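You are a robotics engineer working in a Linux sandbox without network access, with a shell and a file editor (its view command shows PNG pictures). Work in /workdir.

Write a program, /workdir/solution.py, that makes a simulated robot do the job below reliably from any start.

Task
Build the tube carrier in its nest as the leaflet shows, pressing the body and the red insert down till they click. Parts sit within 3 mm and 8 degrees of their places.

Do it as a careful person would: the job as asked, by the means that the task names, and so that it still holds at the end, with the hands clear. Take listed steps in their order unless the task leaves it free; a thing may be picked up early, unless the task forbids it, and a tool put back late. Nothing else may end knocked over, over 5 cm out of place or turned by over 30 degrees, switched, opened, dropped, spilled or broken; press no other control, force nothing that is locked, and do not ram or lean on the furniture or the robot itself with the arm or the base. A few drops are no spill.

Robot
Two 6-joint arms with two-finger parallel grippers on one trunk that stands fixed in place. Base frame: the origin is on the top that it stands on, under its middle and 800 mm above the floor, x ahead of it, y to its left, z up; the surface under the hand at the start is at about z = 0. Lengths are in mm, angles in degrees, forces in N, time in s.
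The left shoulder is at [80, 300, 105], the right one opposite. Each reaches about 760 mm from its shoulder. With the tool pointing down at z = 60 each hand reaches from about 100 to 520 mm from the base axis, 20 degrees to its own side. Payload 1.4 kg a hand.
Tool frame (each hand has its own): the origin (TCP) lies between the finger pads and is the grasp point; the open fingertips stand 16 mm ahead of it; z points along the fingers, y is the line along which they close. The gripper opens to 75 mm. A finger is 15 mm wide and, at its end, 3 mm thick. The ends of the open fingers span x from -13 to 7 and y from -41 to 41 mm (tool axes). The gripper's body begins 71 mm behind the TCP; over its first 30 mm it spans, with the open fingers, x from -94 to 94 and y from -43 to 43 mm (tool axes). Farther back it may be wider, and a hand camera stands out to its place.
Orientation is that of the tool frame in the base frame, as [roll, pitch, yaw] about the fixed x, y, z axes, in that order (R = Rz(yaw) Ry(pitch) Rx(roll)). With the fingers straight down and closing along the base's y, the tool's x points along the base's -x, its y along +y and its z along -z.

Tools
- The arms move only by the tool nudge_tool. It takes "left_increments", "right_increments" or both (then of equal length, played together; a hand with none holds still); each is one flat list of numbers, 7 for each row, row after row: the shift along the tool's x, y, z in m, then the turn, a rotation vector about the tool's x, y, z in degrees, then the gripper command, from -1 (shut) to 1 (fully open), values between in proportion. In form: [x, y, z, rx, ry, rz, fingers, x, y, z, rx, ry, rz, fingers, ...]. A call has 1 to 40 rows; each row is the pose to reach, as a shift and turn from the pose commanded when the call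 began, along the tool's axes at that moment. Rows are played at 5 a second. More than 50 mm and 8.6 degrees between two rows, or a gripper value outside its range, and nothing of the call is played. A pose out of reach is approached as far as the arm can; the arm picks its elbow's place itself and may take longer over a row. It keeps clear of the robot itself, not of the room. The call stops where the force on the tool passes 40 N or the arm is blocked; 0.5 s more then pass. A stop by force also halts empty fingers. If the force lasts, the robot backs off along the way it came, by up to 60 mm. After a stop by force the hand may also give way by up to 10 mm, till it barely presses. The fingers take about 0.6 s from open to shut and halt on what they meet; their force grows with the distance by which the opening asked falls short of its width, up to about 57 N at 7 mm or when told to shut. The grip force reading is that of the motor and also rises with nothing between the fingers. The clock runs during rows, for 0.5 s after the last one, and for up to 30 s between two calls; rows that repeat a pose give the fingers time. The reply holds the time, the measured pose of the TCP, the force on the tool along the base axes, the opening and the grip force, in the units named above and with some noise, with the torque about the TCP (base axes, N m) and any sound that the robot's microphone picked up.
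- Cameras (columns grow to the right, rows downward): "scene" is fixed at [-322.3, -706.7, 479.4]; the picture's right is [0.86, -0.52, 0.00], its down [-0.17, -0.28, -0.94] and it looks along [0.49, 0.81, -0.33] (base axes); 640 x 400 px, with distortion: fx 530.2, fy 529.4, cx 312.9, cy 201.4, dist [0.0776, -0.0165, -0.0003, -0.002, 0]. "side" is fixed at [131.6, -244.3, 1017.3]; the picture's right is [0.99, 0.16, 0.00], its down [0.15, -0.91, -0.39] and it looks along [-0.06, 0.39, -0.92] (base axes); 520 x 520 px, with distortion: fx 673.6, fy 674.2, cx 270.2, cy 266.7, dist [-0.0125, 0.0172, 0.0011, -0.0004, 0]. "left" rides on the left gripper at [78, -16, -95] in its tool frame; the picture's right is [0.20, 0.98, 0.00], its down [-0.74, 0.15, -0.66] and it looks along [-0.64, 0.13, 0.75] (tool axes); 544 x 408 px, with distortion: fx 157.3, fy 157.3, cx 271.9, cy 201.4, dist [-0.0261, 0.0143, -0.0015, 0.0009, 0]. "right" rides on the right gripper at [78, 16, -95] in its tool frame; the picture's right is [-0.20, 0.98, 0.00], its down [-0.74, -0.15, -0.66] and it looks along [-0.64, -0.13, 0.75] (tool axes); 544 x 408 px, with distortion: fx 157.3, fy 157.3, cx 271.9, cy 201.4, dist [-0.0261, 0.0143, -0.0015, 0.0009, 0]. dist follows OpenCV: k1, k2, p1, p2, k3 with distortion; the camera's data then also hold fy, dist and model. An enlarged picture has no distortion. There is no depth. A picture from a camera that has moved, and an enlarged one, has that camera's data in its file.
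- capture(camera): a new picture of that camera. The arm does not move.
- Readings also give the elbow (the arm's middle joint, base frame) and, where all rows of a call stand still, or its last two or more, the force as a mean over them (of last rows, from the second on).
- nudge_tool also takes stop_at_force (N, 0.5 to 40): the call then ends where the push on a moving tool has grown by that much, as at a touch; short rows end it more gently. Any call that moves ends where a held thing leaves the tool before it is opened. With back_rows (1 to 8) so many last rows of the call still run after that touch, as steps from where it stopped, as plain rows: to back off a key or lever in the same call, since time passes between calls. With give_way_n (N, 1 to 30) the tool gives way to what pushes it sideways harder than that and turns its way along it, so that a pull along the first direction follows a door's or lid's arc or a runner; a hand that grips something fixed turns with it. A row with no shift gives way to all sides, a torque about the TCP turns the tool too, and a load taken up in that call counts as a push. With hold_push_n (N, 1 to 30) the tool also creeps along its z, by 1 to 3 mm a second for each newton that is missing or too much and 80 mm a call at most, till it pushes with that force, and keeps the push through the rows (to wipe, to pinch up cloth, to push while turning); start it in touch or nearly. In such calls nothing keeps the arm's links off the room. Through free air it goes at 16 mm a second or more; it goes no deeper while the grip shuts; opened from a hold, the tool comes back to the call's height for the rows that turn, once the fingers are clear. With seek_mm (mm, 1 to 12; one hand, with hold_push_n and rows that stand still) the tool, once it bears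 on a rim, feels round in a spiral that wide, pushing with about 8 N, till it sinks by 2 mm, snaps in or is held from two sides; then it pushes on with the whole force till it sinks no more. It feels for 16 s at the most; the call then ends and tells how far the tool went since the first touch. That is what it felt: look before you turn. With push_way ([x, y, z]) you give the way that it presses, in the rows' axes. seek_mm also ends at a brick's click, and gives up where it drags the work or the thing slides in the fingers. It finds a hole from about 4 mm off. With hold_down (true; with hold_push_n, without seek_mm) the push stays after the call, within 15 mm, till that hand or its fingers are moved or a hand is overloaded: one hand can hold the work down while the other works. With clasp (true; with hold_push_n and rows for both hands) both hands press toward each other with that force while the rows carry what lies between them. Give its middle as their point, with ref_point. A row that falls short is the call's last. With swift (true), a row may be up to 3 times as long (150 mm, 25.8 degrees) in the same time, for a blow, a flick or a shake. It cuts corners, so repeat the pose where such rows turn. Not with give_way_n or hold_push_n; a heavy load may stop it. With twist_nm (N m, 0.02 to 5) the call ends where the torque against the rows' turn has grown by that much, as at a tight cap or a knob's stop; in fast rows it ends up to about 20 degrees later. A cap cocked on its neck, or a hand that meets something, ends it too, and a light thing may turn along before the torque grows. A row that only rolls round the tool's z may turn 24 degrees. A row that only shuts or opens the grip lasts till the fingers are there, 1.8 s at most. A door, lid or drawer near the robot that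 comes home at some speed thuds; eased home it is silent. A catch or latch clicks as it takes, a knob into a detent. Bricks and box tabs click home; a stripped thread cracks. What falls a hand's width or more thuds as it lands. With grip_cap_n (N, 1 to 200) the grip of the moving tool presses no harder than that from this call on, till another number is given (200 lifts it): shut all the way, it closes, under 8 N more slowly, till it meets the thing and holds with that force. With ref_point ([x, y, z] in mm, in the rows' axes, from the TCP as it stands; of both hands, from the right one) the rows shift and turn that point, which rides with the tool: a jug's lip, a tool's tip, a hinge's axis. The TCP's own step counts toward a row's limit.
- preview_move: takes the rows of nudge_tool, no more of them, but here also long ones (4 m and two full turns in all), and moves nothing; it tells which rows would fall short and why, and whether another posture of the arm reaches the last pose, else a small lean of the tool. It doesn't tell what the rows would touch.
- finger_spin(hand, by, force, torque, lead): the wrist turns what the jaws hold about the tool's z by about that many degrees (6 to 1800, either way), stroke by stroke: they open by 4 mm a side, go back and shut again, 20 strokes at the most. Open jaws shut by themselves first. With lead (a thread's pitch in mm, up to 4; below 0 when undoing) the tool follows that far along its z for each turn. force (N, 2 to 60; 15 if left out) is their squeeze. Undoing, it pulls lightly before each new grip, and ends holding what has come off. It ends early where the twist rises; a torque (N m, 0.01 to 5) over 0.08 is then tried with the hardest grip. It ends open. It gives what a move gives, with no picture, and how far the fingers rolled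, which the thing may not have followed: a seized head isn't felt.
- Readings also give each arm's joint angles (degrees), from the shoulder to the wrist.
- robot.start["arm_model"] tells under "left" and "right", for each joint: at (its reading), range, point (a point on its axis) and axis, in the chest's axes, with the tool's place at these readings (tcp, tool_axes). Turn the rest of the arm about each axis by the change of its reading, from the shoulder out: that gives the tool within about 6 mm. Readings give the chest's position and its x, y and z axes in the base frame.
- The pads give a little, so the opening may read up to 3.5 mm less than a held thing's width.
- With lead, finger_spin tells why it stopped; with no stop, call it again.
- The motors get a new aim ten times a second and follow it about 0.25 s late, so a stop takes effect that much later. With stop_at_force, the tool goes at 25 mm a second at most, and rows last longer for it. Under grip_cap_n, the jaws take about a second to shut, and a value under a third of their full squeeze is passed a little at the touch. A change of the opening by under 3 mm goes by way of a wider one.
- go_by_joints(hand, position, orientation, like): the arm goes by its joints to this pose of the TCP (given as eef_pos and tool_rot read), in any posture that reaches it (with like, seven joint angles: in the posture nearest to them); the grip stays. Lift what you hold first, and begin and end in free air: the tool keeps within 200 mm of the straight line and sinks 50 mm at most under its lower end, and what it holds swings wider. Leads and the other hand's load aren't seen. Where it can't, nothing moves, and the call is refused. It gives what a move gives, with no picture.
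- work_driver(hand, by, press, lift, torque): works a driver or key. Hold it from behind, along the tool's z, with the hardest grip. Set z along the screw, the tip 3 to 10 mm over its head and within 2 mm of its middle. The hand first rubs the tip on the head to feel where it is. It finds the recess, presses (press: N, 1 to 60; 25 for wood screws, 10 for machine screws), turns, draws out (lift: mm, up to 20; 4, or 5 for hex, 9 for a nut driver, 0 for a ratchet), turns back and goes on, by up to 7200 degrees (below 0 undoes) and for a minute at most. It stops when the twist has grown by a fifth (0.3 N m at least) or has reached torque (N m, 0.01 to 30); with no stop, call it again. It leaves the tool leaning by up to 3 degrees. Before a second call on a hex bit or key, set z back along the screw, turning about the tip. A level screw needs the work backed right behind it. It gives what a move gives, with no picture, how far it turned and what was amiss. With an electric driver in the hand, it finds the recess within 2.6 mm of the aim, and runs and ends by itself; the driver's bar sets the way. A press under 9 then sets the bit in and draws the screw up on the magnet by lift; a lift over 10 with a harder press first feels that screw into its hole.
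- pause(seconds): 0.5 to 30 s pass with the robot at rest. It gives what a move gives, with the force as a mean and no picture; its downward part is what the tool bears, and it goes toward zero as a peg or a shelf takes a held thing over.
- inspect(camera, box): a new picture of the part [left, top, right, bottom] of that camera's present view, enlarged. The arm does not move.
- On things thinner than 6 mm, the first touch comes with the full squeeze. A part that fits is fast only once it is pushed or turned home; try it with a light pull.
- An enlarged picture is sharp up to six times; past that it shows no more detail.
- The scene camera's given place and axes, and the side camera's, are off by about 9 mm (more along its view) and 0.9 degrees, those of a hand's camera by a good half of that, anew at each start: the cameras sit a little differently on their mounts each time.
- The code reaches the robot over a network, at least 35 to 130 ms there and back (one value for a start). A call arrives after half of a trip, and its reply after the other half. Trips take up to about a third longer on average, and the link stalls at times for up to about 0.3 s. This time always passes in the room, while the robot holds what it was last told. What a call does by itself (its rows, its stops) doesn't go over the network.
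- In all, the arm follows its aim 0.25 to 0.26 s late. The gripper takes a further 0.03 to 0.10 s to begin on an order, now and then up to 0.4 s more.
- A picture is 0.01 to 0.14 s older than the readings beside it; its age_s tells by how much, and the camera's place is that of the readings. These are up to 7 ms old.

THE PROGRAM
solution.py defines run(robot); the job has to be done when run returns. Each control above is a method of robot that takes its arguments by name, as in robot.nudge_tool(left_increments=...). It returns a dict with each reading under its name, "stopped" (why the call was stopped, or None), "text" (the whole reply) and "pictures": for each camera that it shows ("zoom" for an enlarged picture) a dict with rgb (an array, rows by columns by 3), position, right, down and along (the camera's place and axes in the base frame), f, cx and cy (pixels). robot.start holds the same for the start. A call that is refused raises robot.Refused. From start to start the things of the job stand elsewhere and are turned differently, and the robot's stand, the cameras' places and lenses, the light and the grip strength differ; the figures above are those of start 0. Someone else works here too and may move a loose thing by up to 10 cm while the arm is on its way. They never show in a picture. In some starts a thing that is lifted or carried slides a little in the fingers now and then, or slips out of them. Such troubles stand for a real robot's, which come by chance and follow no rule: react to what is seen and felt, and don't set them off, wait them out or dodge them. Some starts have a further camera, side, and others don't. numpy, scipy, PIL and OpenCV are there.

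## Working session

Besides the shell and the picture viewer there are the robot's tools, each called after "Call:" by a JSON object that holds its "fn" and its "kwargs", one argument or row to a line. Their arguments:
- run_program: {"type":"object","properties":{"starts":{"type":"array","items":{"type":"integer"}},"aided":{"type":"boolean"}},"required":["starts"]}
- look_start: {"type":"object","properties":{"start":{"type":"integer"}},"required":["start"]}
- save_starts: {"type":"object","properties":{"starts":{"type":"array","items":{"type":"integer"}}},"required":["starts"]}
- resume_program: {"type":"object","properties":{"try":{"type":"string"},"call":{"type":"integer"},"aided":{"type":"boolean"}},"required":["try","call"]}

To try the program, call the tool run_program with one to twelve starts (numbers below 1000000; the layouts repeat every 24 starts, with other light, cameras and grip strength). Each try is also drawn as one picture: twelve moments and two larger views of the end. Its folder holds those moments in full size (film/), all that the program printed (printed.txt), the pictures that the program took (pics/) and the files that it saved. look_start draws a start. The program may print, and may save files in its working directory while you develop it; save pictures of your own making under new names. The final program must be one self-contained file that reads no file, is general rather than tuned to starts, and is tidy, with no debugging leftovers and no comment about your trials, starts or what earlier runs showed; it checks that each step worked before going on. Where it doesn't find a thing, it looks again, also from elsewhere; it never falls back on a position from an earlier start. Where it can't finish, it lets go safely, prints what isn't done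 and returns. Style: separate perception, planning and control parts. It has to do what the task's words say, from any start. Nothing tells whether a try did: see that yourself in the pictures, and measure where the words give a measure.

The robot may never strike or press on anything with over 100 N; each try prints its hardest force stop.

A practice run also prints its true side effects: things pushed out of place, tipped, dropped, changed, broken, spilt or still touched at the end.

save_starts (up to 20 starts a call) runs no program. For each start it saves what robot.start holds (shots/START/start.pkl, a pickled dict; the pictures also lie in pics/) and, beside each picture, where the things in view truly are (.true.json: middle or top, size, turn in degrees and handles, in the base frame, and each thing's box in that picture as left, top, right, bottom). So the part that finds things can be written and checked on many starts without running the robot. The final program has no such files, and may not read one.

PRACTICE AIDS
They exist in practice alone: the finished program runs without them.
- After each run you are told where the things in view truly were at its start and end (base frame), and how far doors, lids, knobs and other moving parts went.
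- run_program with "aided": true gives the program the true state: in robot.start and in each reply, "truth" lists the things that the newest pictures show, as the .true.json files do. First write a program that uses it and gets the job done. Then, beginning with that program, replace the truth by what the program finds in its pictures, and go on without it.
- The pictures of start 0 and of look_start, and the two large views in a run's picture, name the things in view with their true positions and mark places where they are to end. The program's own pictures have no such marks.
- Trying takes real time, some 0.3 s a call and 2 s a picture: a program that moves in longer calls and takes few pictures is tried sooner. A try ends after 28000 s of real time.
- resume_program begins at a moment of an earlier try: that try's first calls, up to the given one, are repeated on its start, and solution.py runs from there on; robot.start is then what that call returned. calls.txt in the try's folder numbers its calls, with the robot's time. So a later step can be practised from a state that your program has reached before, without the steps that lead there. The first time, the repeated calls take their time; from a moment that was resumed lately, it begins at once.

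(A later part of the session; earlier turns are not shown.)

View /workdir/runs/011_start14/film.png

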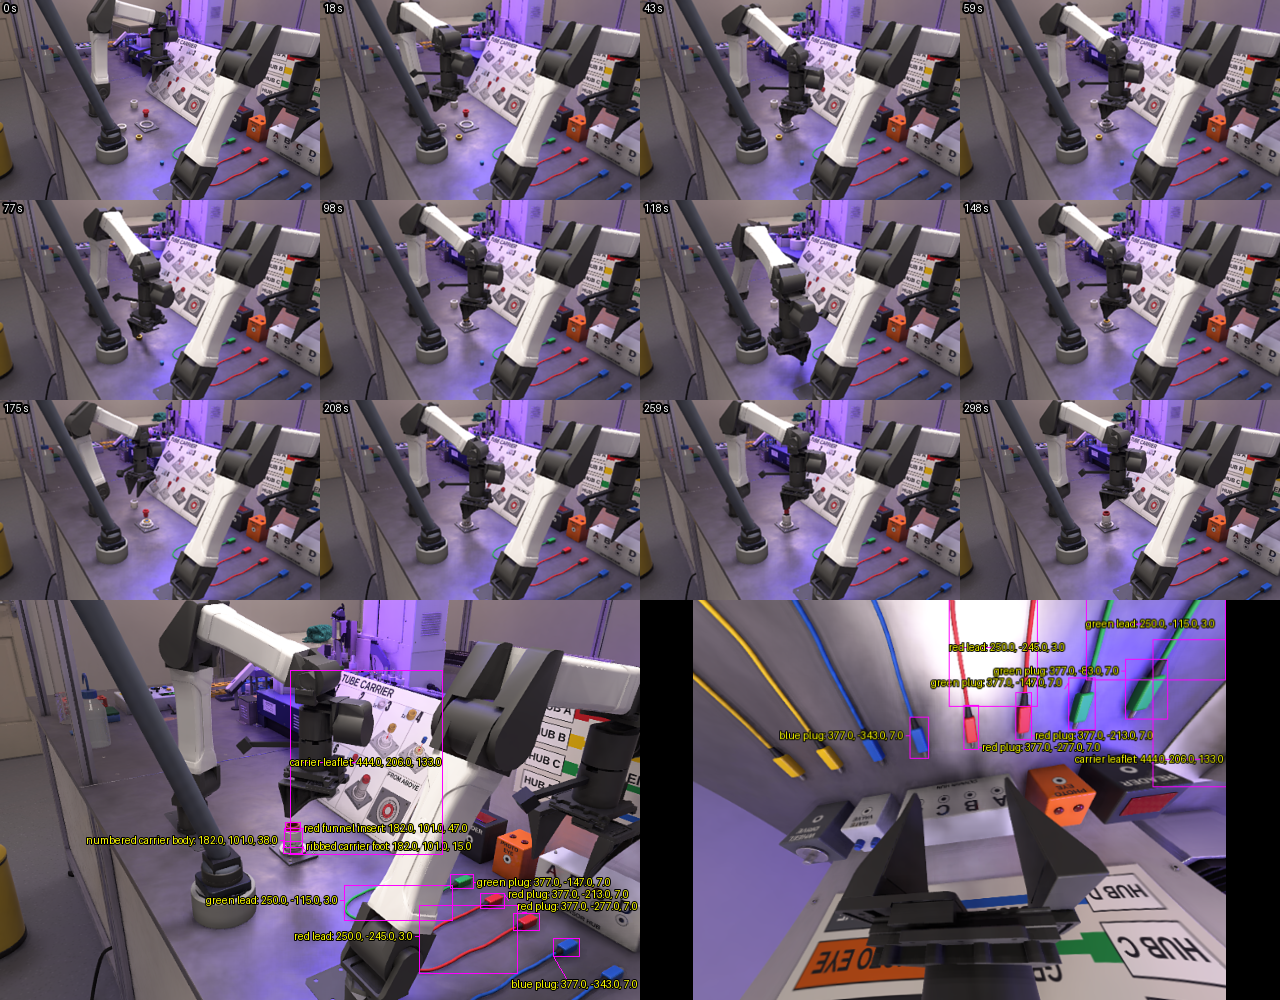

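```bash
cd /workdir && ls . src dev runs && wc -l src/*.py && cat src/a_base.py src/b_shapes.py src/c_fit.py
```

```text
.:
__pycache__
dev
pics
runs
shots
solution.py
src
start0

dev:
a.png
an1.py
an10.py
an11.py
an12.py
an2.py
an3.py
an4.py
an5.py
an6.py
an7.py
an8.py
an9.py
apex.pkl
b.png
c.png
debug.py
e1.py
e2.py
e3.py
e4.py
e5.py
fing.py
fing2.py
fing3.py
fit0.py
geo.py
hooks.py
kin.py
lib.py
lib0.py
mk.sh
mounts.pkl
obs.pkl
sheet.py
sheet_left_0.png
sheet_left_1.png
sheet_scene_0.png
sheet_scene_1.png
sheet_side_0.png
sheet_side_1.png

runs:
003_start4
004_start4
005_start4
006_start4
007_start4
008_start4
009_start0
009_start1
009_start10
009_start11
009_start2
009_start3
009_start4
009_start5
009_start6
009_start7
009_start8
009_start9
010_start12
010_start13
010_start14
010_start15
010_start16
010_start17
010_start18
010_start19
010_start20
010_start21
010_start22
010_start23
011_start14

src:
a_base.py
b_shapes.py
c_fit.py
d_detect.py
e_eye.py
f_kin.py
g_plan.py
h_arm.py
i_job.py
   89 src/a_base.py
  106 src/b_shapes.py
  202 src/c_fit.py
  106 src/d_detect.py
   63 src/e_eye.py
   45 src/f_kin.py
  158 src/g_plan.py
   81 src/h_arm.py
  200 src/i_job.py
 1050 total
"""Builds the tube carrier in its nest: foot, brass ring, blue capsule, body, red insert.

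The arm's readings are only good to some millimetres and degrees, so every fine move is steered by the hand
camera: the outlines of the fingers and of the turned parts are fitted to enlarged pictures, and the hand is
moved by the difference that it sees. Lengths are in mm, angles in degrees, forces in N.
"""
from dataclasses import dataclass, replace

import cv2
import numpy as np
from scipy.ndimage import gaussian_filter1d, maximum_filter
from scipy.spatial.transform import Rotation


# ======================================================================================================
# Geometry
# ======================================================================================================

X, Y, Z = np.eye(3)


def unit(v):
    return v / np.maximum(np.linalg.norm(v, axis=-1, keepdims=True), 1e-12)


def turn(axis, angle):
    return Rotation.from_rotvec(np.asarray(axis, float) * angle, degrees=True).as_matrix()


def rotation_vector(matrix):
    return Rotation.from_matrix(matrix).as_rotvec(degrees=True)


def angle_between(a, b):
    return float(np.degrees(np.arccos(np.clip(unit(a) @ unit(b), -1, 1))))


def lean(start, end):
    """The shortest rotation that takes one direction to another."""
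    return turn(unit(np.cross(start, end)), angle_between(start, end))


def wrap(angle):
    return (angle + 180) % 360 - 180


def polar(radius, azimuth, z=0.0):
    return np.array([radius * np.cos(np.radians(azimuth)), radius * np.sin(np.radians(azimuth)), z])


class Pose:
    """A place p and axes R (as columns)."""

    def __init__(self, p=(0, 0, 0), R=None):
        self.p = np.array(p, float)
        self.R = np.eye(3) if R is None else Rotation.from_matrix(R).as_matrix()

    @property
    def axis(self):
        return self.R[:, 2]

    def __matmul__(self, other):
        return Pose(self.outer(other.p), self.R @ other.R)

    def inverse(self):
        return Pose(-self.p @ self.R, self.R.T)

    def outer(self, points):
        return np.asarray(points, float) @ self.R.T + self.p

    def inner(self, points):
        return (np.asarray(points, float) - self.p) @ self.R

    def shifted(self, shift):
        return Pose(self.p + shift, self.R)

    def toward(self, other, share):
        twist = rotation_vector(other.R @ self.R.T)
        return Pose(self.p + share * (other.p - self.p), turn(twist, share) @ self.R)

    def gap(self, other):
        """Distance and angle to another pose."""
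        return np.linalg.norm(other.p - self.p), np.linalg.norm(rotation_vector(other.R @ self.R.T))


class Failure(Exception):
    """A step that cannot be completed."""


# ======================================================================================================
# Shapes of the parts and of the fingers
# ======================================================================================================

class Turned:
    """A solid of revolution. Its section is a list of (radius, height over its underside), anticlockwise."""

    def __init__(self, section):
        self.section = np.array(section, float)
        self.radius, self.height = self.section.max(axis=0)

    def contains(self, points):
        r, z = np.hypot(points[..., 0], points[..., 1]), points[..., 2]
        inside = np.zeros(r.shape, bool)
        for (r0, z0), (r1, z1) in zip(self.section, np.roll(self.section, -1, axis=0)):
            if z0 != z1:
                inside ^= ((z0 > z) != (z1 > z)) & (r < r0 + (z - z0) * (r1 - r0) / (z1 - z0) - 1e-3)
        return inside

    def edges(self, eye):
        """Points and tangents of its rims, and of its flanks' silhouettes as seen from the eye."""
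        points, tangents = [], []
        eye_radius, eye_azimuth = np.hypot(eye[0], eye[1]), np.degrees(np.arctan2(eye[1], eye[0]))
        for (r, z), (r_next, z_next) in zip(self.section, np.roll(self.section, -1, axis=0)):
            if r == 0:
                continue
            angles = np.linspace(0, 2 * np.pi, int(30 + 4 * r), endpoint=False)
            radial = np.column_stack([np.cos(angles), np.sin(angles), 0 * angles])
            points.append(r * radial + z * Z)
            tangents.append(np.cross(Z, radial))
            if r_next == r < eye_radius and z_next > z + 3:
                heights = np.arange(z + 0.5, z_next - 0.4, 0.8)[:, None]
                for side in (-1, 1):
                    points.append(polar(r, eye_azimuth + side * np.degrees(np.arccos(r / eye_radius))) + heights * Z)
                    tangents.append(np.tile(Z, (len(heights), 1)))
        return np.concatenate(points), np.concatenate(tangents)


class Fingers:
    """Both fingers in the tool frame, at a given opening."""
    TIP = 16.0
    STROKES = (((7, 3.3, 13), (7, 7.04, -8), 20), ((7, 11.03, -20), (7, 16.04, -32), 10),
               ((6.7, 1.3, 15.7), (6.7, 2.0, 15.7), 4), ((5, 0.16, 15.5), (-3, 0.16, 15.5), 8),
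               ((-5.47, 0.16, 14), (-17.9, 0.16, 0), 16))

    def __init__(self, opening):
        self.half = opening / 2

    @staticmethod
    def section(back):
        """A finger's least x and its thickness, so far behind its tip."""
        return np.maximum(-4.5 - np.maximum(0.9 * back, 1.5 * back - 28), -94), 3.3 + np.maximum(0.18 * back, 0.42 * back - 6)

    def contains(self, points):
        x, depth, back = points[..., 0], np.abs(points[..., 1]) - self.half, self.TIP - points[..., 2]
        least_x, thickness = self.section(back)
        return (back > -0.4) & (depth > -0.2) & (depth < thickness) & (x < 7.5) & (x > least_x)

    def surface(self, side):
        """Points over both faces of one finger."""
        points = []
        for back in (0, 6, 13, 21, 30, 40, 51, 63, 75, 87):
            least_x, thickness = self.section(back)
            for x in np.linspace(least_x, 7, 3 + back // 15):
                points += [(x, side * (self.half + depth), self.TIP - back) for depth in (0, min(thickness, 28))]
        return np.array(points)

    def edges(self, eye):
        points, tangents = [], []
        for side in (-1, 1):
            for start, end, count in self.STROKES:
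                stroke = (np.linspace(start, end, count) + self.half * Y) * (1, side, 1)
                points.append(stroke)
                tangents.append(np.tile(unit(stroke[-1] - stroke[0]), (count, 1)))
        return np.concatenate(points), np.concatenate(tangents)


SHAPES = {
    'trunk': Turned([(0, 0), (50, 0), (50, 45), (0, 45)]),
    'nest': Turned([(19.9, 0), (26.2, 0), (26.2, 5.6), (19.9, 5.6)]),
    'foot': Turned([(0, 0), (17, 0), (18.5, 1.7), (18.5, 5.2), (16.5, 5.2), (16.5, 9.4), (18.5, 9.4), (18.5, 11.8), (16.5, 11.8),
                    (16.5, 14.8), (18.5, 14.8), (18.5, 17), (13.4, 17), (13.4, 7.2), (0, 7.2)]),
    'ring': Turned([(7.6, 0), (11.2, 0), (12, 0.8), (12, 11.2), (11.2, 12), (7.6, 12), (6.8, 11.2), (6.8, 0.8)]),
    'capsule': Turned([(0, 0), (5.1, 0), (6, 0.9), (6, 11.1), (5.1, 12), (0, 12)]),
    'body': Turned([(0, 0), (16.5, 0), (16.5, 27.5), (15, 29), (11, 29), (11, 6.5), (0, 6.5)]),
    'insert': Turned([(7, 0), (8.4, 0), (9.4, 1), (9.4, 20), (13.5, 20), (13.5, 27.4), (12.9, 28), (10.5, 28), (7, 23)]),
}
NEST_PLATE = 6.0
ORDER = ('foot', 'ring', 'capsule', 'body', 'insert')


@dataclass(frozen=True)
class Fit:
    """How a part goes in: on which one, the heights over the nest's plate of its seat and of the mouth that takes it,
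    how far down its side the fingers reach, and whether it has to click."""
    host: str
    seat: float
    mouth: float
    grip_depth: float
    clicks: bool = False


FITS = {'foot': Fit('nest', 0, 5.6, 9), 'ring': Fit('foot', 7.2, 17, 5.5), 'capsule': Fit('ring', 7.2, 19.2, 5.5),
        'body': Fit('ring', 17, 19.2, 14, True), 'insert': Fit('body', 26, 46, 6.5, True)}


# ======================================================================================================
# Perception: fitting outlines to pictures
# ======================================================================================================

class View:
    """A picture without distortion, and the pose of its camera (axes: right, down, along)."""

    def __init__(self, picture, pose):
        self.pose = pose
        self.focal = picture['f']
        self.centre = np.array([picture['cx'], picture['cy']])
        rgb = picture['rgb']
        self.size = np.array(rgb.shape[1::-1])
        self.clear = np.ones(rgb.shape[:2], np.uint8)
        if picture.get('dist') is not None:
            ideal = camera_matrix({**picture, 'fy': self.focal})
            maps = cv2.initUndistortRectifyMap(camera_matrix(picture), np.array(picture['dist'], float), None, ideal,
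                                               rgb.shape[1::-1], cv2.CV_32FC1)
            rgb = cv2.remap(rgb, *maps, cv2.INTER_CUBIC, borderMode=cv2.BORDER_REPLICATE)
            self.clear = self.shows(np.dstack(maps)).astype(np.uint8)
        self.rgb = rgb.astype(np.float32)

    def project(self, points):
        local = self.pose.inner(points)
        return local[..., :2] / np.maximum(local[..., 2:], 1) * self.focal + self.centre

    def slopes(self, points):
        """How each point's pixel moves with the point (n x 2 x 3)."""
        local = self.pose.inner(points)
        rows = self.pose.R.T
        return self.focal * (rows[:2] - (local[:, :2] / local[:, 2:])[:, :, None] * rows[2]) / local[:, 2, None, None]

    def normals(self, points, tangents):
        return unit(np.einsum('nij,nj->ni', self.slopes(points), tangents))[:, ::-1] * (1, -1)

    def cover(self, points):
        """Notes that the hull of these points hides what lies behind it."""
        cv2.fillConvexPoly(self.clear, cv2.convexHull(self.project(points).astype(np.int32)), 0)

    def shows(self, pixels):
        inside = np.all((pixels > 3) & (pixels < self.size - 4), axis=-1)
        column, row = np.moveaxis(np.clip(pixels, 0, self.size - 1).astype(int), -1, 0)
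        return inside & (self.clear[row, column] > 0)

    def colours(self, pixels):
        pixels = pixels.astype(np.float32)
        return cv2.remap(self.rgb, pixels[..., 0], pixels[..., 1], cv2.INTER_LINEAR, borderMode=cv2.BORDER_REPLICATE)


def camera_matrix(picture):
    return np.array([[picture['f'], 0, picture['cx']], [0, picture.get('fy', picture['f']), picture['cy']], [0, 0, 1]])


@dataclass
class Solid:
    """A shape at a pose. The slack is how far it may be from there, along its own axes (mm) and in lean (degrees)."""
    shape: object
    pose: Pose
    slack: tuple = (10, 10, 10)
    lean_slack: float = 5.0
    support: float = 0.0

    def outline(self, view, others=()):
        """Points and tangents of the edges that neither itself nor the other solids hide."""
        points, tangents = self.shape.edges(self.pose.inner(view.pose.p))
        points, tangents = self.pose.outer(points), tangents @ self.pose.R.T
        if isinstance(self.shape, Turned):
            steps = np.r_[np.geomspace(0.4, 8, 14), np.arange(9.5, 110, 1.5)]
            rays = points[:, None] + unit(view.pose.p - points)[:, None] * steps[:, None]
            for solid in (self, *others):
                seen = ~solid.shape.contains(solid.pose.inner(rays)).any(axis=1)
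                points, tangents, rays = points[seen], tangents[seen], rays[seen]
        return points, tangents


def edge_field(rgb, blur, faint=0.012):
    """Edge directions as doubled-angle vectors, of length near 1 at clear edges and near 0 elsewhere."""
    smooth = cv2.GaussianBlur(np.log(rgb + 20), (0, 0), blur)
    gx, gy = cv2.Sobel(smooth, cv2.CV_32F, 1, 0) / 8, cv2.Sobel(smooth, cv2.CV_32F, 0, 1) / 8
    xx, yy, xy = (gx * gx).sum(axis=2), (gy * gy).sum(axis=2), (gx * gy).sum(axis=2)
    strength = xx + yy + faint ** 2
    return (xx - yy) / strength, 2 * xy / strength


def distinctness(pixels, width):
    """Weights that are low where several edges of an outline crowd together within a width in pixels."""
    gaps = ((pixels[:, None] - pixels) ** 2).sum(axis=2)
    crowd = np.exp(-0.5 * gaps / width ** 2).sum(axis=1)
    return np.minimum(1, (2 / crowd) ** 2)


def match_outline(field, pixels, normals, weights, span):
    """How well an outline agrees with the edge field, for all shifts of up to span pixels."""
    size = 2 * span + 1
    cos2, sin2 = (np.pad(part, size) for part in field)
    corners = np.round(pixels).astype(int) + size - span
    score = np.zeros((size, size), np.float32)
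    for (u, v), (nx, ny) in zip(corners, normals * np.sqrt(weights / weights.sum())[:, None]):
        if 0 <= u <= cos2.shape[1] - size and 0 <= v <= cos2.shape[0] - size:
            score += cos2[v:v + size, u:u + size] * (nx * nx - ny * ny) + sin2[v:v + size, u:u + size] * (2 * nx * ny)
    return score


def search(view, solids, across, along, others=()):
    """Moves the solids together to where their outline fits best, within so many mm across and along the view."""
    outlines = [solid.outline(view, [s for s in (*solids, *others) if s is not solid]) for solid in solids]
    points, tangents = (np.concatenate(part) for part in zip(*outlines))
    if len(points) < 20:
        return solids
    middle = points.mean(axis=0)
    ray, depth = unit(middle - view.pose.p), view.pose.inner(middle)[2]
    weights = distinctness(view.project(points), view.focal / depth)
    keep = slice(None, None, 1 + len(points) // 300)
    points, tangents, weights = points[keep], tangents[keep], weights[keep]
    field = edge_field(cv2.pyrDown(view.rgb), 0.8, 0.024)
    span = int(np.ceil(across * view.focal / depth / 2))
    best, best_shift = -np.inf, None
    for offset in np.linspace(-along, along, 1 + 2 * int(np.ceil(along / depth / 0.025))):
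        moved = points + offset * ray
        score = match_outline(field, view.project(moved) / 2, view.normals(moved, tangents), weights, span)
        row, column = np.unravel_index(score.argmax(), score.shape)
        if score.max() > best:
            step = 2 * view.pose.inner(middle + offset * ray)[2] / view.focal
            best, best_shift = score.max(), offset * ray + view.pose.R @ (column - span, row - span, 0) * step
    return [replace(solid, pose=solid.pose.shifted(best_shift)) for solid in solids]


def find_edges(view, pixels, normals, reach):
    """For each pixel: the offset along its normal to the likeliest edge near it, and how clear that edge is (0..1)."""
    steps = np.arange(-reach - 3, reach + 3.01, 0.5)
    across = pixels[:, None] + steps[:, None] * normals[:, None]
    along = normals[:, None, ::-1] * (1, -1)
    profile = sum(view.colours(across + side * along) for side in (-1.5, 0, 1.5)) / 3
    slope = 2 * np.linalg.norm(gaussian_filter1d(profile, 1.4, axis=1, order=1), axis=2)
    before, here, after = slope[:, :-2], slope[:, 1:-1], slope[:, 2:]
    peak = (here > before) & (here >= after)
    offset = steps[1:-1] + np.where(peak, 0.25 * (after - before) / np.maximum(2 * here - after - before, 1e-6), 0)
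    clarity = here ** 2 / (here ** 2 + 25)
    merit = np.where(peak, clarity * np.exp(-2 * (offset / reach) ** 2), 0)
    pick = np.arange(len(pixels)), merit.argmax(axis=1)
    return offset[pick], np.where((merit[pick] > 0.05) & view.shows(pixels), clarity[pick], 0)


def skew(v):
    return np.cross(np.eye(3), v)


def refine(view, solids, others=(), reaches=(6, 5, 4, 3, 3, 2, 2, 2)):
    """Fits the solids' poses to the edges in the picture. Each is tied by its slack to the one before it, and the
    first to where it is now. Their support is the share of their visible outline that lies on an edge."""
    fitted = [replace(solid) for solid in solids]
    ties = [solids[0].pose] + [a.pose.inverse() @ b.pose for a, b in zip(solids, solids[1:])]
    outlines = []
    for round_, reach in enumerate(reaches):
        if round_ % 4 == 0:
            outlines = []
            for solid in fitted:
                points, tangents = solid.outline(view, [s for s in (*fitted, *others) if s is not solid])
                weights = distinctness(view.project(points), view.focal / view.pose.inner(solid.pose.p)[2])
                outlines.append((solid.pose.inner(points), tangents @ solid.pose.R, weights))
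        rows, misses = [], []
        for i, (solid, (points, tangents, weights)) in enumerate(zip(fitted, outlines)):
            own = slice(6 * i, 6 * i + 6)
            if len(points):
                points = solid.pose.outer(points)
                normals = view.normals(points, tangents @ solid.pose.R.T)
                offsets, clarity = find_edges(view, view.project(points), normals, reach)
                pull = np.einsum('ni,nij->nj', normals, view.slopes(points))
                weight = np.sqrt(clarity * weights) / (1 + (offsets / (0.3 * reach)) ** 2)
                row = np.zeros((len(points), 6 * len(solids)))
                row[:, own] = np.hstack([pull, np.radians(np.cross(points - solid.pose.p, pull))])
                rows.append(row * weight[:, None])
                misses.append(offsets * weight)
                solid.support = float(np.average(clarity * (np.abs(offsets) < 1), weights=weights))
            home = fitted[i - 1].pose @ ties[i] if i else ties[0]
            row = np.zeros((6, 6 * len(solids)))
            row[:, own] = np.eye(6)
            if i:
                row[:, 6 * i - 6:6 * i] = -np.eye(6)
                row[:3, 6 * i - 3:6 * i] = np.radians(skew(home.p - fitted[i - 1].pose.p))
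            scale = np.kron(np.eye(2), home.R.T) / np.r_[solid.slack, [solid.lean_slack] * 3][:, None]
            rows.append(scale @ row)
            misses.append(scale @ np.r_[home.p - solid.pose.p, rotation_vector(home.R @ solid.pose.R.T)])
        step = np.linalg.lstsq(np.vstack(rows), np.concatenate(misses), rcond=None)[0].reshape(-1, 6)
        for solid, move in zip(fitted, step):
            solid.pose = Pose(solid.pose.p + move[:3], turn(move[3:], 1) @ solid.pose.R)
    return fitted


def best_fit(view, solid, across, along, others=()):
    """Fits one solid whose lean is not known well, from several leans."""
    first = refine(view, search(view, [solid], across, along, others), others)[0]
    fits = [first]
    if first.support > 0.35:
        top = first.pose.outer(solid.shape.height * Z)
        for azimuth in (0, 90, 180, 270):
            R = turn(polar(1, azimuth), 3) @ first.pose.R
            leaning = replace(solid, pose=Pose(top - solid.shape.height * R[:, 2], R))
            fits += refine(view, search(view, [leaning], 2, 8, others), others)
    return max(fits, key=lambda fit: fit.support)
```

```bash
cd /workdir && cat src/d_detect.py src/e_eye.py src/f_kin.py
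```

```text
# ======================================================================================================
# Perception: finding things on the table
# ======================================================================================================

TABLE_CORNER, TABLE_SIZE = np.array([-130, -270]), (620, 940)
TOP_RIMS = {'nest': (19.9, 26.2), 'foot': (13.4, 18.5), 'ring': (7.2, 11.7), 'capsule': (5.7,), 'body': (11, 16),
            'insert': (7, 10.5, 13.3)}
TINTS = {'ring': (0.6, 0.2, -0.8), 'capsule': (-0.7, 0, 0.7), 'insert': (0.8, -0.5, -0.3)}


def plan_view(view, height, slant):
    """The picture laid on a level plane at 1 mm a pixel, and where that is seen with no more than a given slant."""
    x, y = np.meshgrid(*(np.arange(n, dtype=np.float32) + start for n, start in zip(TABLE_SIZE, TABLE_CORNER)))
    pixels = view.project(np.dstack([x, y, np.full_like(x, height)]))
    steep = np.hypot(x - view.pose.p[0], y - view.pose.p[1]) < slant * (view.pose.p[2] - height)
    return view.colours(pixels), view.shows(pixels) & steep


def annulus(radius, width, size):
    """A soft ring of unit weight, and the doubled angle of its normal."""
    y, x = np.mgrid[-size:size + 1, -size:size + 1]
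    ring = np.exp(-0.5 * ((np.hypot(x, y) - radius) / width) ** 2)
    return (ring / ring.sum()).astype(np.float32), (2 * np.arctan2(y, x)).astype(np.float32)


@dataclass
class Hint:
    """A place in a wide picture that looks like the top of an upright thing."""
    name: str
    score: float
    base: np.ndarray

    @property
    def top(self):
        return self.base + SHAPES[self.name].height * Z


def hints_of(view, name):
    """Where the rims and the colour of a thing's top face show in a wide picture."""
    shape, base = SHAPES[name], NEST_PLATE * (name == 'nest')
    rgb, seen = plan_view(view, base + shape.height, slant=1.6)
    left, top, width, height = cv2.boundingRect(seen.astype(np.uint8))
    rgb, seen = rgb[top:top + height, left:left + width], seen[top:top + height, left:left + width]
    cos2, sin2 = edge_field(rgb, 0.8, 0.02)
    size, score = int(1.5 * shape.radius) + 8, 0
    for scale in (0.9, 0.95, 1, 1.05, 1.1):
        rings = [annulus(scale * radius, 0.8, size) for radius in TOP_RIMS[name]]
        ring, angle = sum(ring for ring, _ in rings) / len(rings), rings[0][1]
        score = np.maximum(score, cv2.filter2D(cos2, -1, ring * np.cos(angle)) + cv2.filter2D(sin2, -1, ring * np.sin(angle)))
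    if name in TINTS:
        tint = (np.log(rgb + 20) @ TINTS[name]).astype(np.float32)
        contrast = annulus(0.7 * shape.radius, 1.5, size)[0] - annulus(shape.radius + 7, 1.5, size)[0]
        score = 0.6 * score + np.clip(cv2.filter2D(tint, -1, contrast), -0.3, 0.4)
    rows, columns = np.nonzero(seen & (score > 0.5) & (score == maximum_filter(score, 21)))
    return [Hint(name, float(score[row, column]), np.r_[TABLE_CORNER + (left + column, top + row), base])
            for row, column in zip(rows, columns)]


def sightings(view):
    """The round things in a wide picture: for each, the hints at what it may be, the best one first."""
    groups = []
    for hint in sorted((hint for name in TOP_RIMS for hint in hints_of(view, name)), key=lambda hint: -hint.score):
        for group in groups:
            apart = np.linalg.norm(np.cross(hint.top - group[0].top, unit(hint.top - view.pose.p)))
            if apart < 0.8 * SHAPES[group[0].name].radius:
                group.append(hint)
                break
        else:
            groups.append([hint])
    return groups


@dataclass
class Leaflet:
    """The leaning leaflet, as an obstacle: the frame's y runs along its lower edge and x points behind it."""
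    frame: Pose
    span: tuple
    WIDTH, HEIGHT, SLOPE = 420, 270, 0.505

    def distance(self, points):
        x, y, z = np.moveaxis(self.frame.inner(points), -1, 0)
        outside = np.stack([(self.SLOPE * z - x) / np.hypot(1, self.SLOPE), self.span[0] - y, y - self.span[1], z - self.HEIGHT])
        return np.linalg.norm(np.maximum(outside, 0), axis=0) + np.minimum(outside.max(axis=0), 0)


def find_leaflet(view):
    """The leaflet by its lower edge: the nearest long straight line across the table. What is hidden counts to it."""
    rgb, seen = plan_view(view, 0, slant=2.4)
    field = np.dstack([*edge_field(rgb, 1.2, 0.015), seen]).astype(np.float32)
    offsets, steps = np.arange(190, 480), np.arange(-520, 420, 4)
    window, lines = Leaflet.WIDTH // 4, []
    for yaw in np.arange(-32, 32, 0.5):
        frame = Pose((0, 300, 0), turn(Z, yaw))
        warp = np.column_stack([4 * frame.R[:2, 1], frame.R[:2, 0], frame.outer((offsets[0], steps[0], 0))[:2] - TABLE_CORNER])
        cos2, sin2, seen = cv2.split(cv2.warpAffine(field, warp, (len(steps), len(offsets)), flags=cv2.INTER_LINEAR | cv2.WARP_INVERSE_MAP))
        sums = np.cumsum(seen * (np.maximum(cos2 * np.cos(np.radians(2 * yaw)) + sin2 * np.sin(np.radians(2 * yaw)), 0) - 0.3), axis=1)
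        sums = sums[:, window:] - sums[:, :-window]
        lines += [(sums[i].max(), yaw, offsets[i], sums[i]) for i in np.nonzero(sums.max(axis=1) > 10)[0]]
    if not lines:
        return None
    best, yaw, _, _ = max(lines, key=lambda line: line[0])
    score, _, offset, row = min((line for line in lines if line[1] == yaw and line[0] > 0.6 * best), key=lambda line: line[2])
    starts = steps[:-window][row > score - 2]
    return Leaflet(Pose((0, 300, 0), turn(Z, yaw)) @ Pose(offset * X), (starts.min(), starts.max() + Leaflet.WIDTH))


# ======================================================================================================
# Perception: a hand's camera
# ======================================================================================================

class Eye:
    """Takes pictures with one hand's camera and places them by that hand's read pose."""
    PALM = [(x, y, z) for x in (-94, 7) for y in (-45, 45) for z in (-62, -101)]

    def __init__(self, robot, arm):
        self.robot, self.arm = robot, arm
        self.lens = robot.start['pictures'][arm.side]
        given = Pose(self.lens['position'], np.transpose([self.lens[key] for key in ('right', 'down', 'along')]))
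        self.nominal = self.mount = arm.pose.inverse() @ given
        self.trust = 0.0

    @property
    def pose(self):
        return self.arm.pose @ self.mount

    def fingers(self):
        return Solid(Fingers(self.arm.opening), self.arm.pose, (10, 10, 10), 0.3)

    def wide(self):
        side = self.arm.side
        view = View(self.robot.capture(camera=side)['pictures'][side], self.pose)
        fingers = Fingers(self.arm.opening)
        for block in (fingers.surface(-1), fingers.surface(1), self.PALM):
            view.cover(self.arm.pose.outer(block))
        return view

    def zoom(self, solids, margin):
        """An enlarged picture of the solids, with so many mm around them."""
        points = np.concatenate([s.pose.outer(s.shape.edges(s.pose.inner(self.pose.p))[0]) for s in solids])
        local = self.pose.inner(points)
        pixels = cv2.projectPoints(local, np.zeros(3), np.zeros(3), camera_matrix(self.lens), np.array(self.lens['dist'], float))[0][:, 0]
        size = np.array(self.lens['rgb'].shape[1::-1])
        low, high = np.clip(pixels.min(axis=0), 0, size), np.clip(pixels.max(axis=0), 0, size)
        share = np.clip(((high - low + 2 * margin * self.lens['f'] / local[:, 2].mean()) / size).max(), 1 / 6, 0.9)
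        corner = np.clip((low + high - share * size) / 2, 0, (1 - share) * size)
        box = [int(round(value)) for value in (*corner, *(corner + share * size))]
        return View(self.robot.inspect(camera=self.arm.side, box=box)['pictures']['zoom'], self.pose)

    def calibrate(self):
        """Finds where the camera truly sits, from the fingers' outline. It keeps the clearest of its tries."""
        if self.trust > 0.88:
            return
        view = self.zoom([self.fingers()], 16)
        view.pose = self.arm.pose @ self.nominal
        fingers = refine(view, search(view, [self.fingers()], 18, 18))[0]
        if fingers.support > max(self.trust, 0.6):
            self.trust, self.mount = fingers.support, fingers.pose.inverse() @ view.pose

    def identify(self, hints):
        """What an enlarged picture shows at a sighting: (name, solid), or (None, None)."""
        guesses = [(hint.name, Solid(SHAPES[hint.name], Pose(hint.base), (8, 8, 8), 4)) for hint in hints]
        view = self.zoom([solid for _, solid in guesses], 12)
        fits = [(name, refine(view, search(view, [solid], 7, 22))[0]) for name, solid in guesses]
        name, solid = max(fits, key=lambda fit: fit[1].support)
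        solid = best_fit(view, solid, 3, 8)
        standing = abs(solid.pose.p[2] - NEST_PLATE * (name == 'nest')) < 22 and angle_between(solid.pose.axis, Z) < 12
        return (name, solid) if solid.support > 0.6 and standing else (None, None)


# ======================================================================================================
# Planning: the arm's kinematics
# ======================================================================================================

class Kinematics:
    """One arm, from the robot's own description of it. All methods work on many postures at once."""

    def __init__(self, model, chest):
        self.joints = [i for i, axis in enumerate(model['axis']) if np.any(axis)]
        self.home, self.range, points, axes = (np.array(model[key], float)[self.joints]
                                               for key in ('at', 'range', 'point', 'axis'))
        self.points, self.axes = chest.outer(points), unit(axes) @ chest.R.T
        self.tool = chest @ Pose(model['tcp'], np.transpose(model['tool_axes']))
        self.base = self.points[0] * (1, 1, 0)

    def forward(self, angles):
        """The tool's places and axes, and the joints' points and axes."""
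        R, p = np.tile(np.eye(3), (len(angles), 1, 1)), np.zeros((len(angles), 3))
        points, axes = [], []
        for point, axis, angle in zip(self.points, self.axes, (angles - self.home).T):
            points.append(R @ point + p)
            axes.append(R @ axis)
            R = R @ turn(axis, angle[:, None])
            p = points[-1] - R @ point
        return R @ self.tool.p + p, R @ self.tool.R, np.stack(points, axis=1), np.stack(axes, axis=1)

    def inverse(self, poses, spare):
        """The elbow-up joint angles for tool poses, so many degrees short of the limits, and whether they get there."""
        p, R = np.array([pose.p for pose in poses]), np.array([pose.R for pose in poses])
        azimuth = np.degrees(np.arctan2(p[:, 1] - self.base[1], p[:, 0] - self.base[0]))
        heading = np.degrees(np.arctan2(-R[:, 0, 1], R[:, 1, 1]))
        angles = np.tile([0.0, 10, 110, 60, 90, 0], (len(poses), 1))
        angles[:, 0], angles[:, 5] = azimuth * np.sign(self.axes[0, 2]), wrap(heading - azimuth) * np.sign(self.axes[5, 2])
        for _ in range(20):
            now_p, now_R, points, axes = self.forward(angles)
            miss = np.hstack([p - now_p, 200 * np.radians(rotation_vector(R @ now_R.transpose(0, 2, 1)))])
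            if np.abs(miss).max() < 0.1:
                break
            slopes = np.concatenate([np.cross(axes, now_p[:, None] - points), 200 * axes], axis=2)
            step = np.linalg.solve(slopes @ slopes.transpose(0, 2, 1) + 25 * np.eye(6), slopes @ miss[..., None])[..., 0]
            step = np.degrees(step) * np.minimum(1, 0.45 / np.maximum(np.abs(step).max(axis=1, keepdims=True), 1e-9))
            angles = np.clip(angles + step, self.range[:, 0] + spare, self.range[:, 1] - spare)
        return angles, np.linalg.norm(miss, axis=1) < 0.5
```

```bash
cd /workdir && cat src/g_plan.py src/h_arm.py
```

```text
# ======================================================================================================
# Planning: clearance, grips and paths
# ======================================================================================================

TRAVEL_HEIGHT = 105.0
GRIP_ROOM = 16.0


@dataclass
class Post:
    """An upright cylinder on the table."""
    centre: np.ndarray
    radius: float
    top: float

    def distance(self, points):
        side = np.linalg.norm(points[..., :2] - self.centre[:2], axis=-1) - self.radius
        above = points[..., 2] - self.top
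        return np.hypot(np.maximum(side, 0), np.maximum(above, 0)) + np.minimum(np.maximum(side, above), 0)


@dataclass
class Rod:
    """All that lies within a radius of a line between two points."""
    start: np.ndarray
    end: np.ndarray
    radius: float

    def distance(self, points):
        line, offset = self.end - self.start, points - self.start
        share = np.clip((offset * line).sum(axis=-1) / (line * line).sum(axis=-1), 0, 1)
        return np.linalg.norm(offset - share[..., None] * line, axis=-1) - self.radius


def trunk_obstacles(centre):
    centre = centre * (1, 1, 0)
    return [Post(centre, 53, 68), Post(centre, 37, 105), Rod(centre + 100 * Z, centre + (-190, 0, 550), 24)]


def hand_balls(opening, mount):
    """Centres (tool frame) and radii of balls that make up the hand."""
    fingers = Fingers(opening)
    balls = [(*point, 0) for side in (-1, 1) for point in fingers.surface(side)]
    balls += [(x, y, -86, 18) for x in np.linspace(-80, -7, 5) for y in np.linspace(-29, 29, 4)]
    balls += [(-44, 0, -115, 33), (-44, 0, -145, 33), (*(mount.p + (4, 0, -7)), 21)]
    balls += [(share * mount.p[0], share * mount.p[1], -122, 18) for share in (0, 0.25, 0.5, 0.75)]
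    balls = np.array(balls, float)
    return balls[:, :3], balls[:, 3]


def pointing_down(heading, pitch):
    """Tool axes with the camera on the side against the heading, and the fingers pitched toward the heading."""
    return turn(Z, heading) @ turn(Y, -pitch) @ np.diag([-1.0, 1, -1])


def bearing(pose):
    """The heading and pitch of a tool that points about down."""
    heading = np.degrees(np.arctan2(-pose.R[0, 1], pose.R[1, 1]))
    return heading, np.degrees(np.arctan2(pose.axis @ polar(1, heading), -pose.axis[2]))


def ideal_hold(name, pitch):
    """The pose in the tool frame at which a part is to be gripped."""
    R, depth = pointing_down(0, pitch).T, FITS[name].grip_depth
    up, middle = R[:, 2], np.array([0.5, 0, Fingers.TIP])
    lowest = min(up @ (x, 0, Fingers.TIP) for x in (-4.5, 7))
    return Pose(middle + up * (lowest + depth - SHAPES[name].height - up @ middle), R)


def aligned(hand, hold, point, axis):
    """The hand's pose, with the least turn, that puts what it holds (tool frame) on a point and along an axis."""
    R = lean(hand.R @ hold.axis, axis) @ hand.R
    return Pose(point - R @ hold.p, R)


class Planner:
    """Chooses poses and paths for one arm that keep it clear of the given obstacles and of itself."""
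    PITCHES = (0, -10, 10, -20, 20, -28)
    LOOKOUTS = ((185, -10, 0), (185, -45, 0), (185, -85, 0), (310, -68, 0), (185, 40, 0), (320, -62, -45), (185, -28, 25),
                (185, -65, 25), (330, -78, 20), (260, -30, -35), (185, -108, 0), (185, 15, -25), (260, 50, 0), (185, 75, 0))

    def __init__(self, kinematics, eye):
        self.kinematics, self.eye = kinematics, eye
        self.base = kinematics.base

    def azimuth(self, point):
        return np.degrees(np.arctan2(point[1] - self.base[1], point[0] - self.base[0]))

    def stance(self, pose):
        """A pose as radius and azimuth from the arm's base, height, the wrist's roll and pitch."""
        azimuth, (heading, pitch) = self.azimuth(pose.p), bearing(pose)
        return np.array([np.linalg.norm((pose.p - self.base)[:2]), azimuth, pose.p[2], wrap(heading - azimuth), pitch])

    def pose(self, stance):
        radius, azimuth, height, roll, pitch = stance
        return Pose(self.base + polar(radius, azimuth, height), pointing_down(azimuth + roll, pitch))

    def lookouts(self):
        """Poses from which the camera sees the table piece by piece."""
        inward = np.sign(self.base[1])
        return [self.pose((radius, inward * azimuth, 125 - 0.1 * (radius - 185), inward * roll, 0))
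                for radius, azimuth, roll in self.LOOKOUTS]

    def body(self, angles):
        """This arm at its present angles, as obstacles to the other one."""
        tcp, _, points, _ = (part[0] for part in self.kinematics.forward(angles[None]))
        chain = [self.base, *points[1:], tcp]
        return [Rod(start, end, radius) for start, end, radius in zip(chain, chain[1:], (48, 40, 40, 45, 50, 75))]

    def clearance(self, poses, opening, obstacles):
        """For each pose the least distance from hand and wrist to anything; minus infinity where out of reach."""
        angles, reached = self.kinematics.inverse(poses, spare=5)
        joints = self.kinematics.forward(angles)[2]
        centres, radii = hand_balls(opening, self.eye.mount)
        centres = np.concatenate([[pose.outer(centres) for pose in poses], joints[:, 3:5]], axis=1)
        radii = np.r_[radii, 42, 42]
        shoulder, elbow = joints[:, 1:2], joints[:, 2:3]
        own = [Post(self.base, 40, 65), Rod(shoulder - 25 * Z, shoulder, 42), Rod(shoulder, elbow, 32)]
        least = np.min([(thing.distance(centres) - radii).min(axis=1) for thing in (*own, *obstacles)], axis=0)
        return np.where(reached, least, -np.inf)

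    def approaches(self, hold, point, opening, obstacles):
        """Ways to bring a hold (tool frame) straight down to a point: (merit, clearance, pose there), the best first."""
        pitch = np.degrees(np.arctan2(-hold.axis[0], -hold.axis[2])) * -1
        rolls = np.arange(-130, 131, 10)
        poses = [aligned(Pose(R=pointing_down(self.azimuth(point) + roll, pitch)), hold, point, Z) for roll in rolls]
        columns = [pose.shifted(share * max(TRAVEL_HEIGHT - pose.p[2], 15) * Z) for pose in poses for share in (0, 0.2, 0.5, 1)]
        clearance = self.clearance(columns, opening, obstacles).reshape(len(poses), -1).min(axis=1)
        merit = np.minimum(clearance, 12 + 0.25 * (np.minimum(clearance, 28) - 12)) - 0.02 * np.abs(rolls) - 0.25 * abs(pitch)
        return sorted(zip(merit, clearance, poses), key=lambda way: -way[0])

    def sweep(self, start, end):
        """Poses from one to another that go round the arm's base, in steps that make a row each."""
        a, b = self.stance(start), self.stance(end)
        change = np.abs(b - a)
        length = np.linalg.norm([change[0], np.radians(change[1]) * max(a[0], b[0]), change[2]])
        count = 1 + int(max(length / 30, np.hypot(abs(b[1] + b[3] - a[1] - a[3]), change[4]) / 6))
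        tilts = [Pose(R=self.pose(stance).R.T @ pose.R) for stance, pose in ((a, start), (b, end))]
        return [self.pose(a + share * (b - a)) @ tilts[0].toward(tilts[1], share) for share in np.arange(1, count + 1) / count]

    def path(self, start, end, opening, obstacles):
        """The direct way if that is about as clear as its ends, else the best one by a stop between; or None."""
        def least(poses):
            return self.clearance(poses, opening, obstacles).min()

        ends = [least([pose]) for pose in (start, end)]
        wanted = min(15, *(value - 2 for value in ends if np.isfinite(value)))
        ways = [self.sweep(start, end)]
        if least(ways[0]) < wanted:
            a, b = self.stance(start), self.stance(end)
            stops = [self.pose((radius, azimuth, max(a[2], b[2], TRAVEL_HEIGHT), roll, 0))
                     for radius in (185, 225, 280, 340) for azimuth in (a[1], (a[1] + b[1]) / 2, b[1]) for roll in {a[3], b[3], 0}]
            ways += [self.sweep(start, stop) + self.sweep(stop, end) for stop in stops]
        clearances = [least(way) for way in ways]
        best = max(range(len(ways)), key=lambda i: min(clearances[i], wanted) - 0.02 * len(ways[i]))
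        return ways[best] if clearances[best] > min(0, wanted) else None


# ======================================================================================================
# Control: one arm
# ======================================================================================================

class Dropped(Failure):
    """The part is no longer between the fingers."""


class Arm:
    """Moves one arm. Every move is the difference from the pose that it reads to the pose that is wanted."""
    FULL_OPENING = 75.0

    def __init__(self, robot, side):
        self.robot, self.side = robot, side
        start = robot.start
        chest = Pose(start['chest position'], np.transpose(start['chest axes']))
        self.kinematics = Kinematics(start['arm_model'][side], chest)
        self.jaws = self.FULL_OPENING
        self.clicks = 0
        self.read(start)
        self.eye = Eye(robot, self)
        self.planner = Planner(self.kinematics, self.eye)

    def read(self, reply):
        def value(name):
            return np.array(reply[f'{self.side}_{name}'], float)

        self.pose = Pose(value('eef_pos'), Rotation.from_euler('xyz', value('tool_rot'), degrees=True).as_matrix())
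        self.angles = value('joint angles')[self.kinematics.joints]
        self.force, self.opening = value('wrist_force'), float(value('opening'))
        self.stopped = reply.get('stopped')
        self.short = 'out of reach' in reply.get('text', '')
        self.clicks += 'click' in reply.get('text', '')

    def play(self, poses, **options):
        """Runs through the poses, a row each. Tells whether it got through all of them."""
        origin = self.pose
        for first in range(0, len(poses), 40):
            steps = [origin.inverse() @ pose for pose in poses[first:first + 40]]
            rows = [(*step.p / 1000, *rotation_vector(step.R), 2 * self.jaws / self.FULL_OPENING - 1) for step in steps]
            self.read(self.robot.nudge_tool(**{f'{self.side}_increments': np.ravel(rows).tolist()}, **options))
            if self.stopped or self.short:
                return False
            origin = origin @ steps[-1]
        return True

    def line(self, goal, step=20.0, **options):
        distance, angle = self.pose.gap(goal)
        count = 1 + int(max(distance / step, angle / 5))
        return self.play([self.pose.toward(goal, (i + 1) / count) for i in range(count)], **options)

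    def settle(self, goal, within, tries=4):
        """Goes to a pose, and makes up for what the soft joints leave short of it."""
        for _ in range(tries):
            if not self.line(goal):
                return False
            distance, angle = self.pose.gap(goal)
            if distance < within and angle < within + 0.3:
                break
        return True

    def feel(self, shift, force, step=2.0):
        """Moves slowly and stops at a touch. Tells whether the way was free."""
        return self.line(self.pose.shifted(shift), step, stop_at_force=force)

    def set_jaws(self, opening, **options):
        self.jaws = float(np.clip(opening, 0, self.FULL_OPENING))
        self.play([self.pose] * 2, **options)

    def rise(self, height=TRAVEL_HEIGHT, up=Z):
        if self.pose.p[2] < height - 8:
            self.line(self.pose.shifted((height - self.pose.p[2]) * up))

    def travel(self, goal, obstacles):
        """Goes through free air to a pose at travelling height."""
        path = self.planner.path(self.pose, goal, max(self.jaws, self.opening), obstacles)
        if path is None:
            return False
        return self.play(path) and (self.pose.gap(goal)[0] < 5 or self.line(goal))
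```

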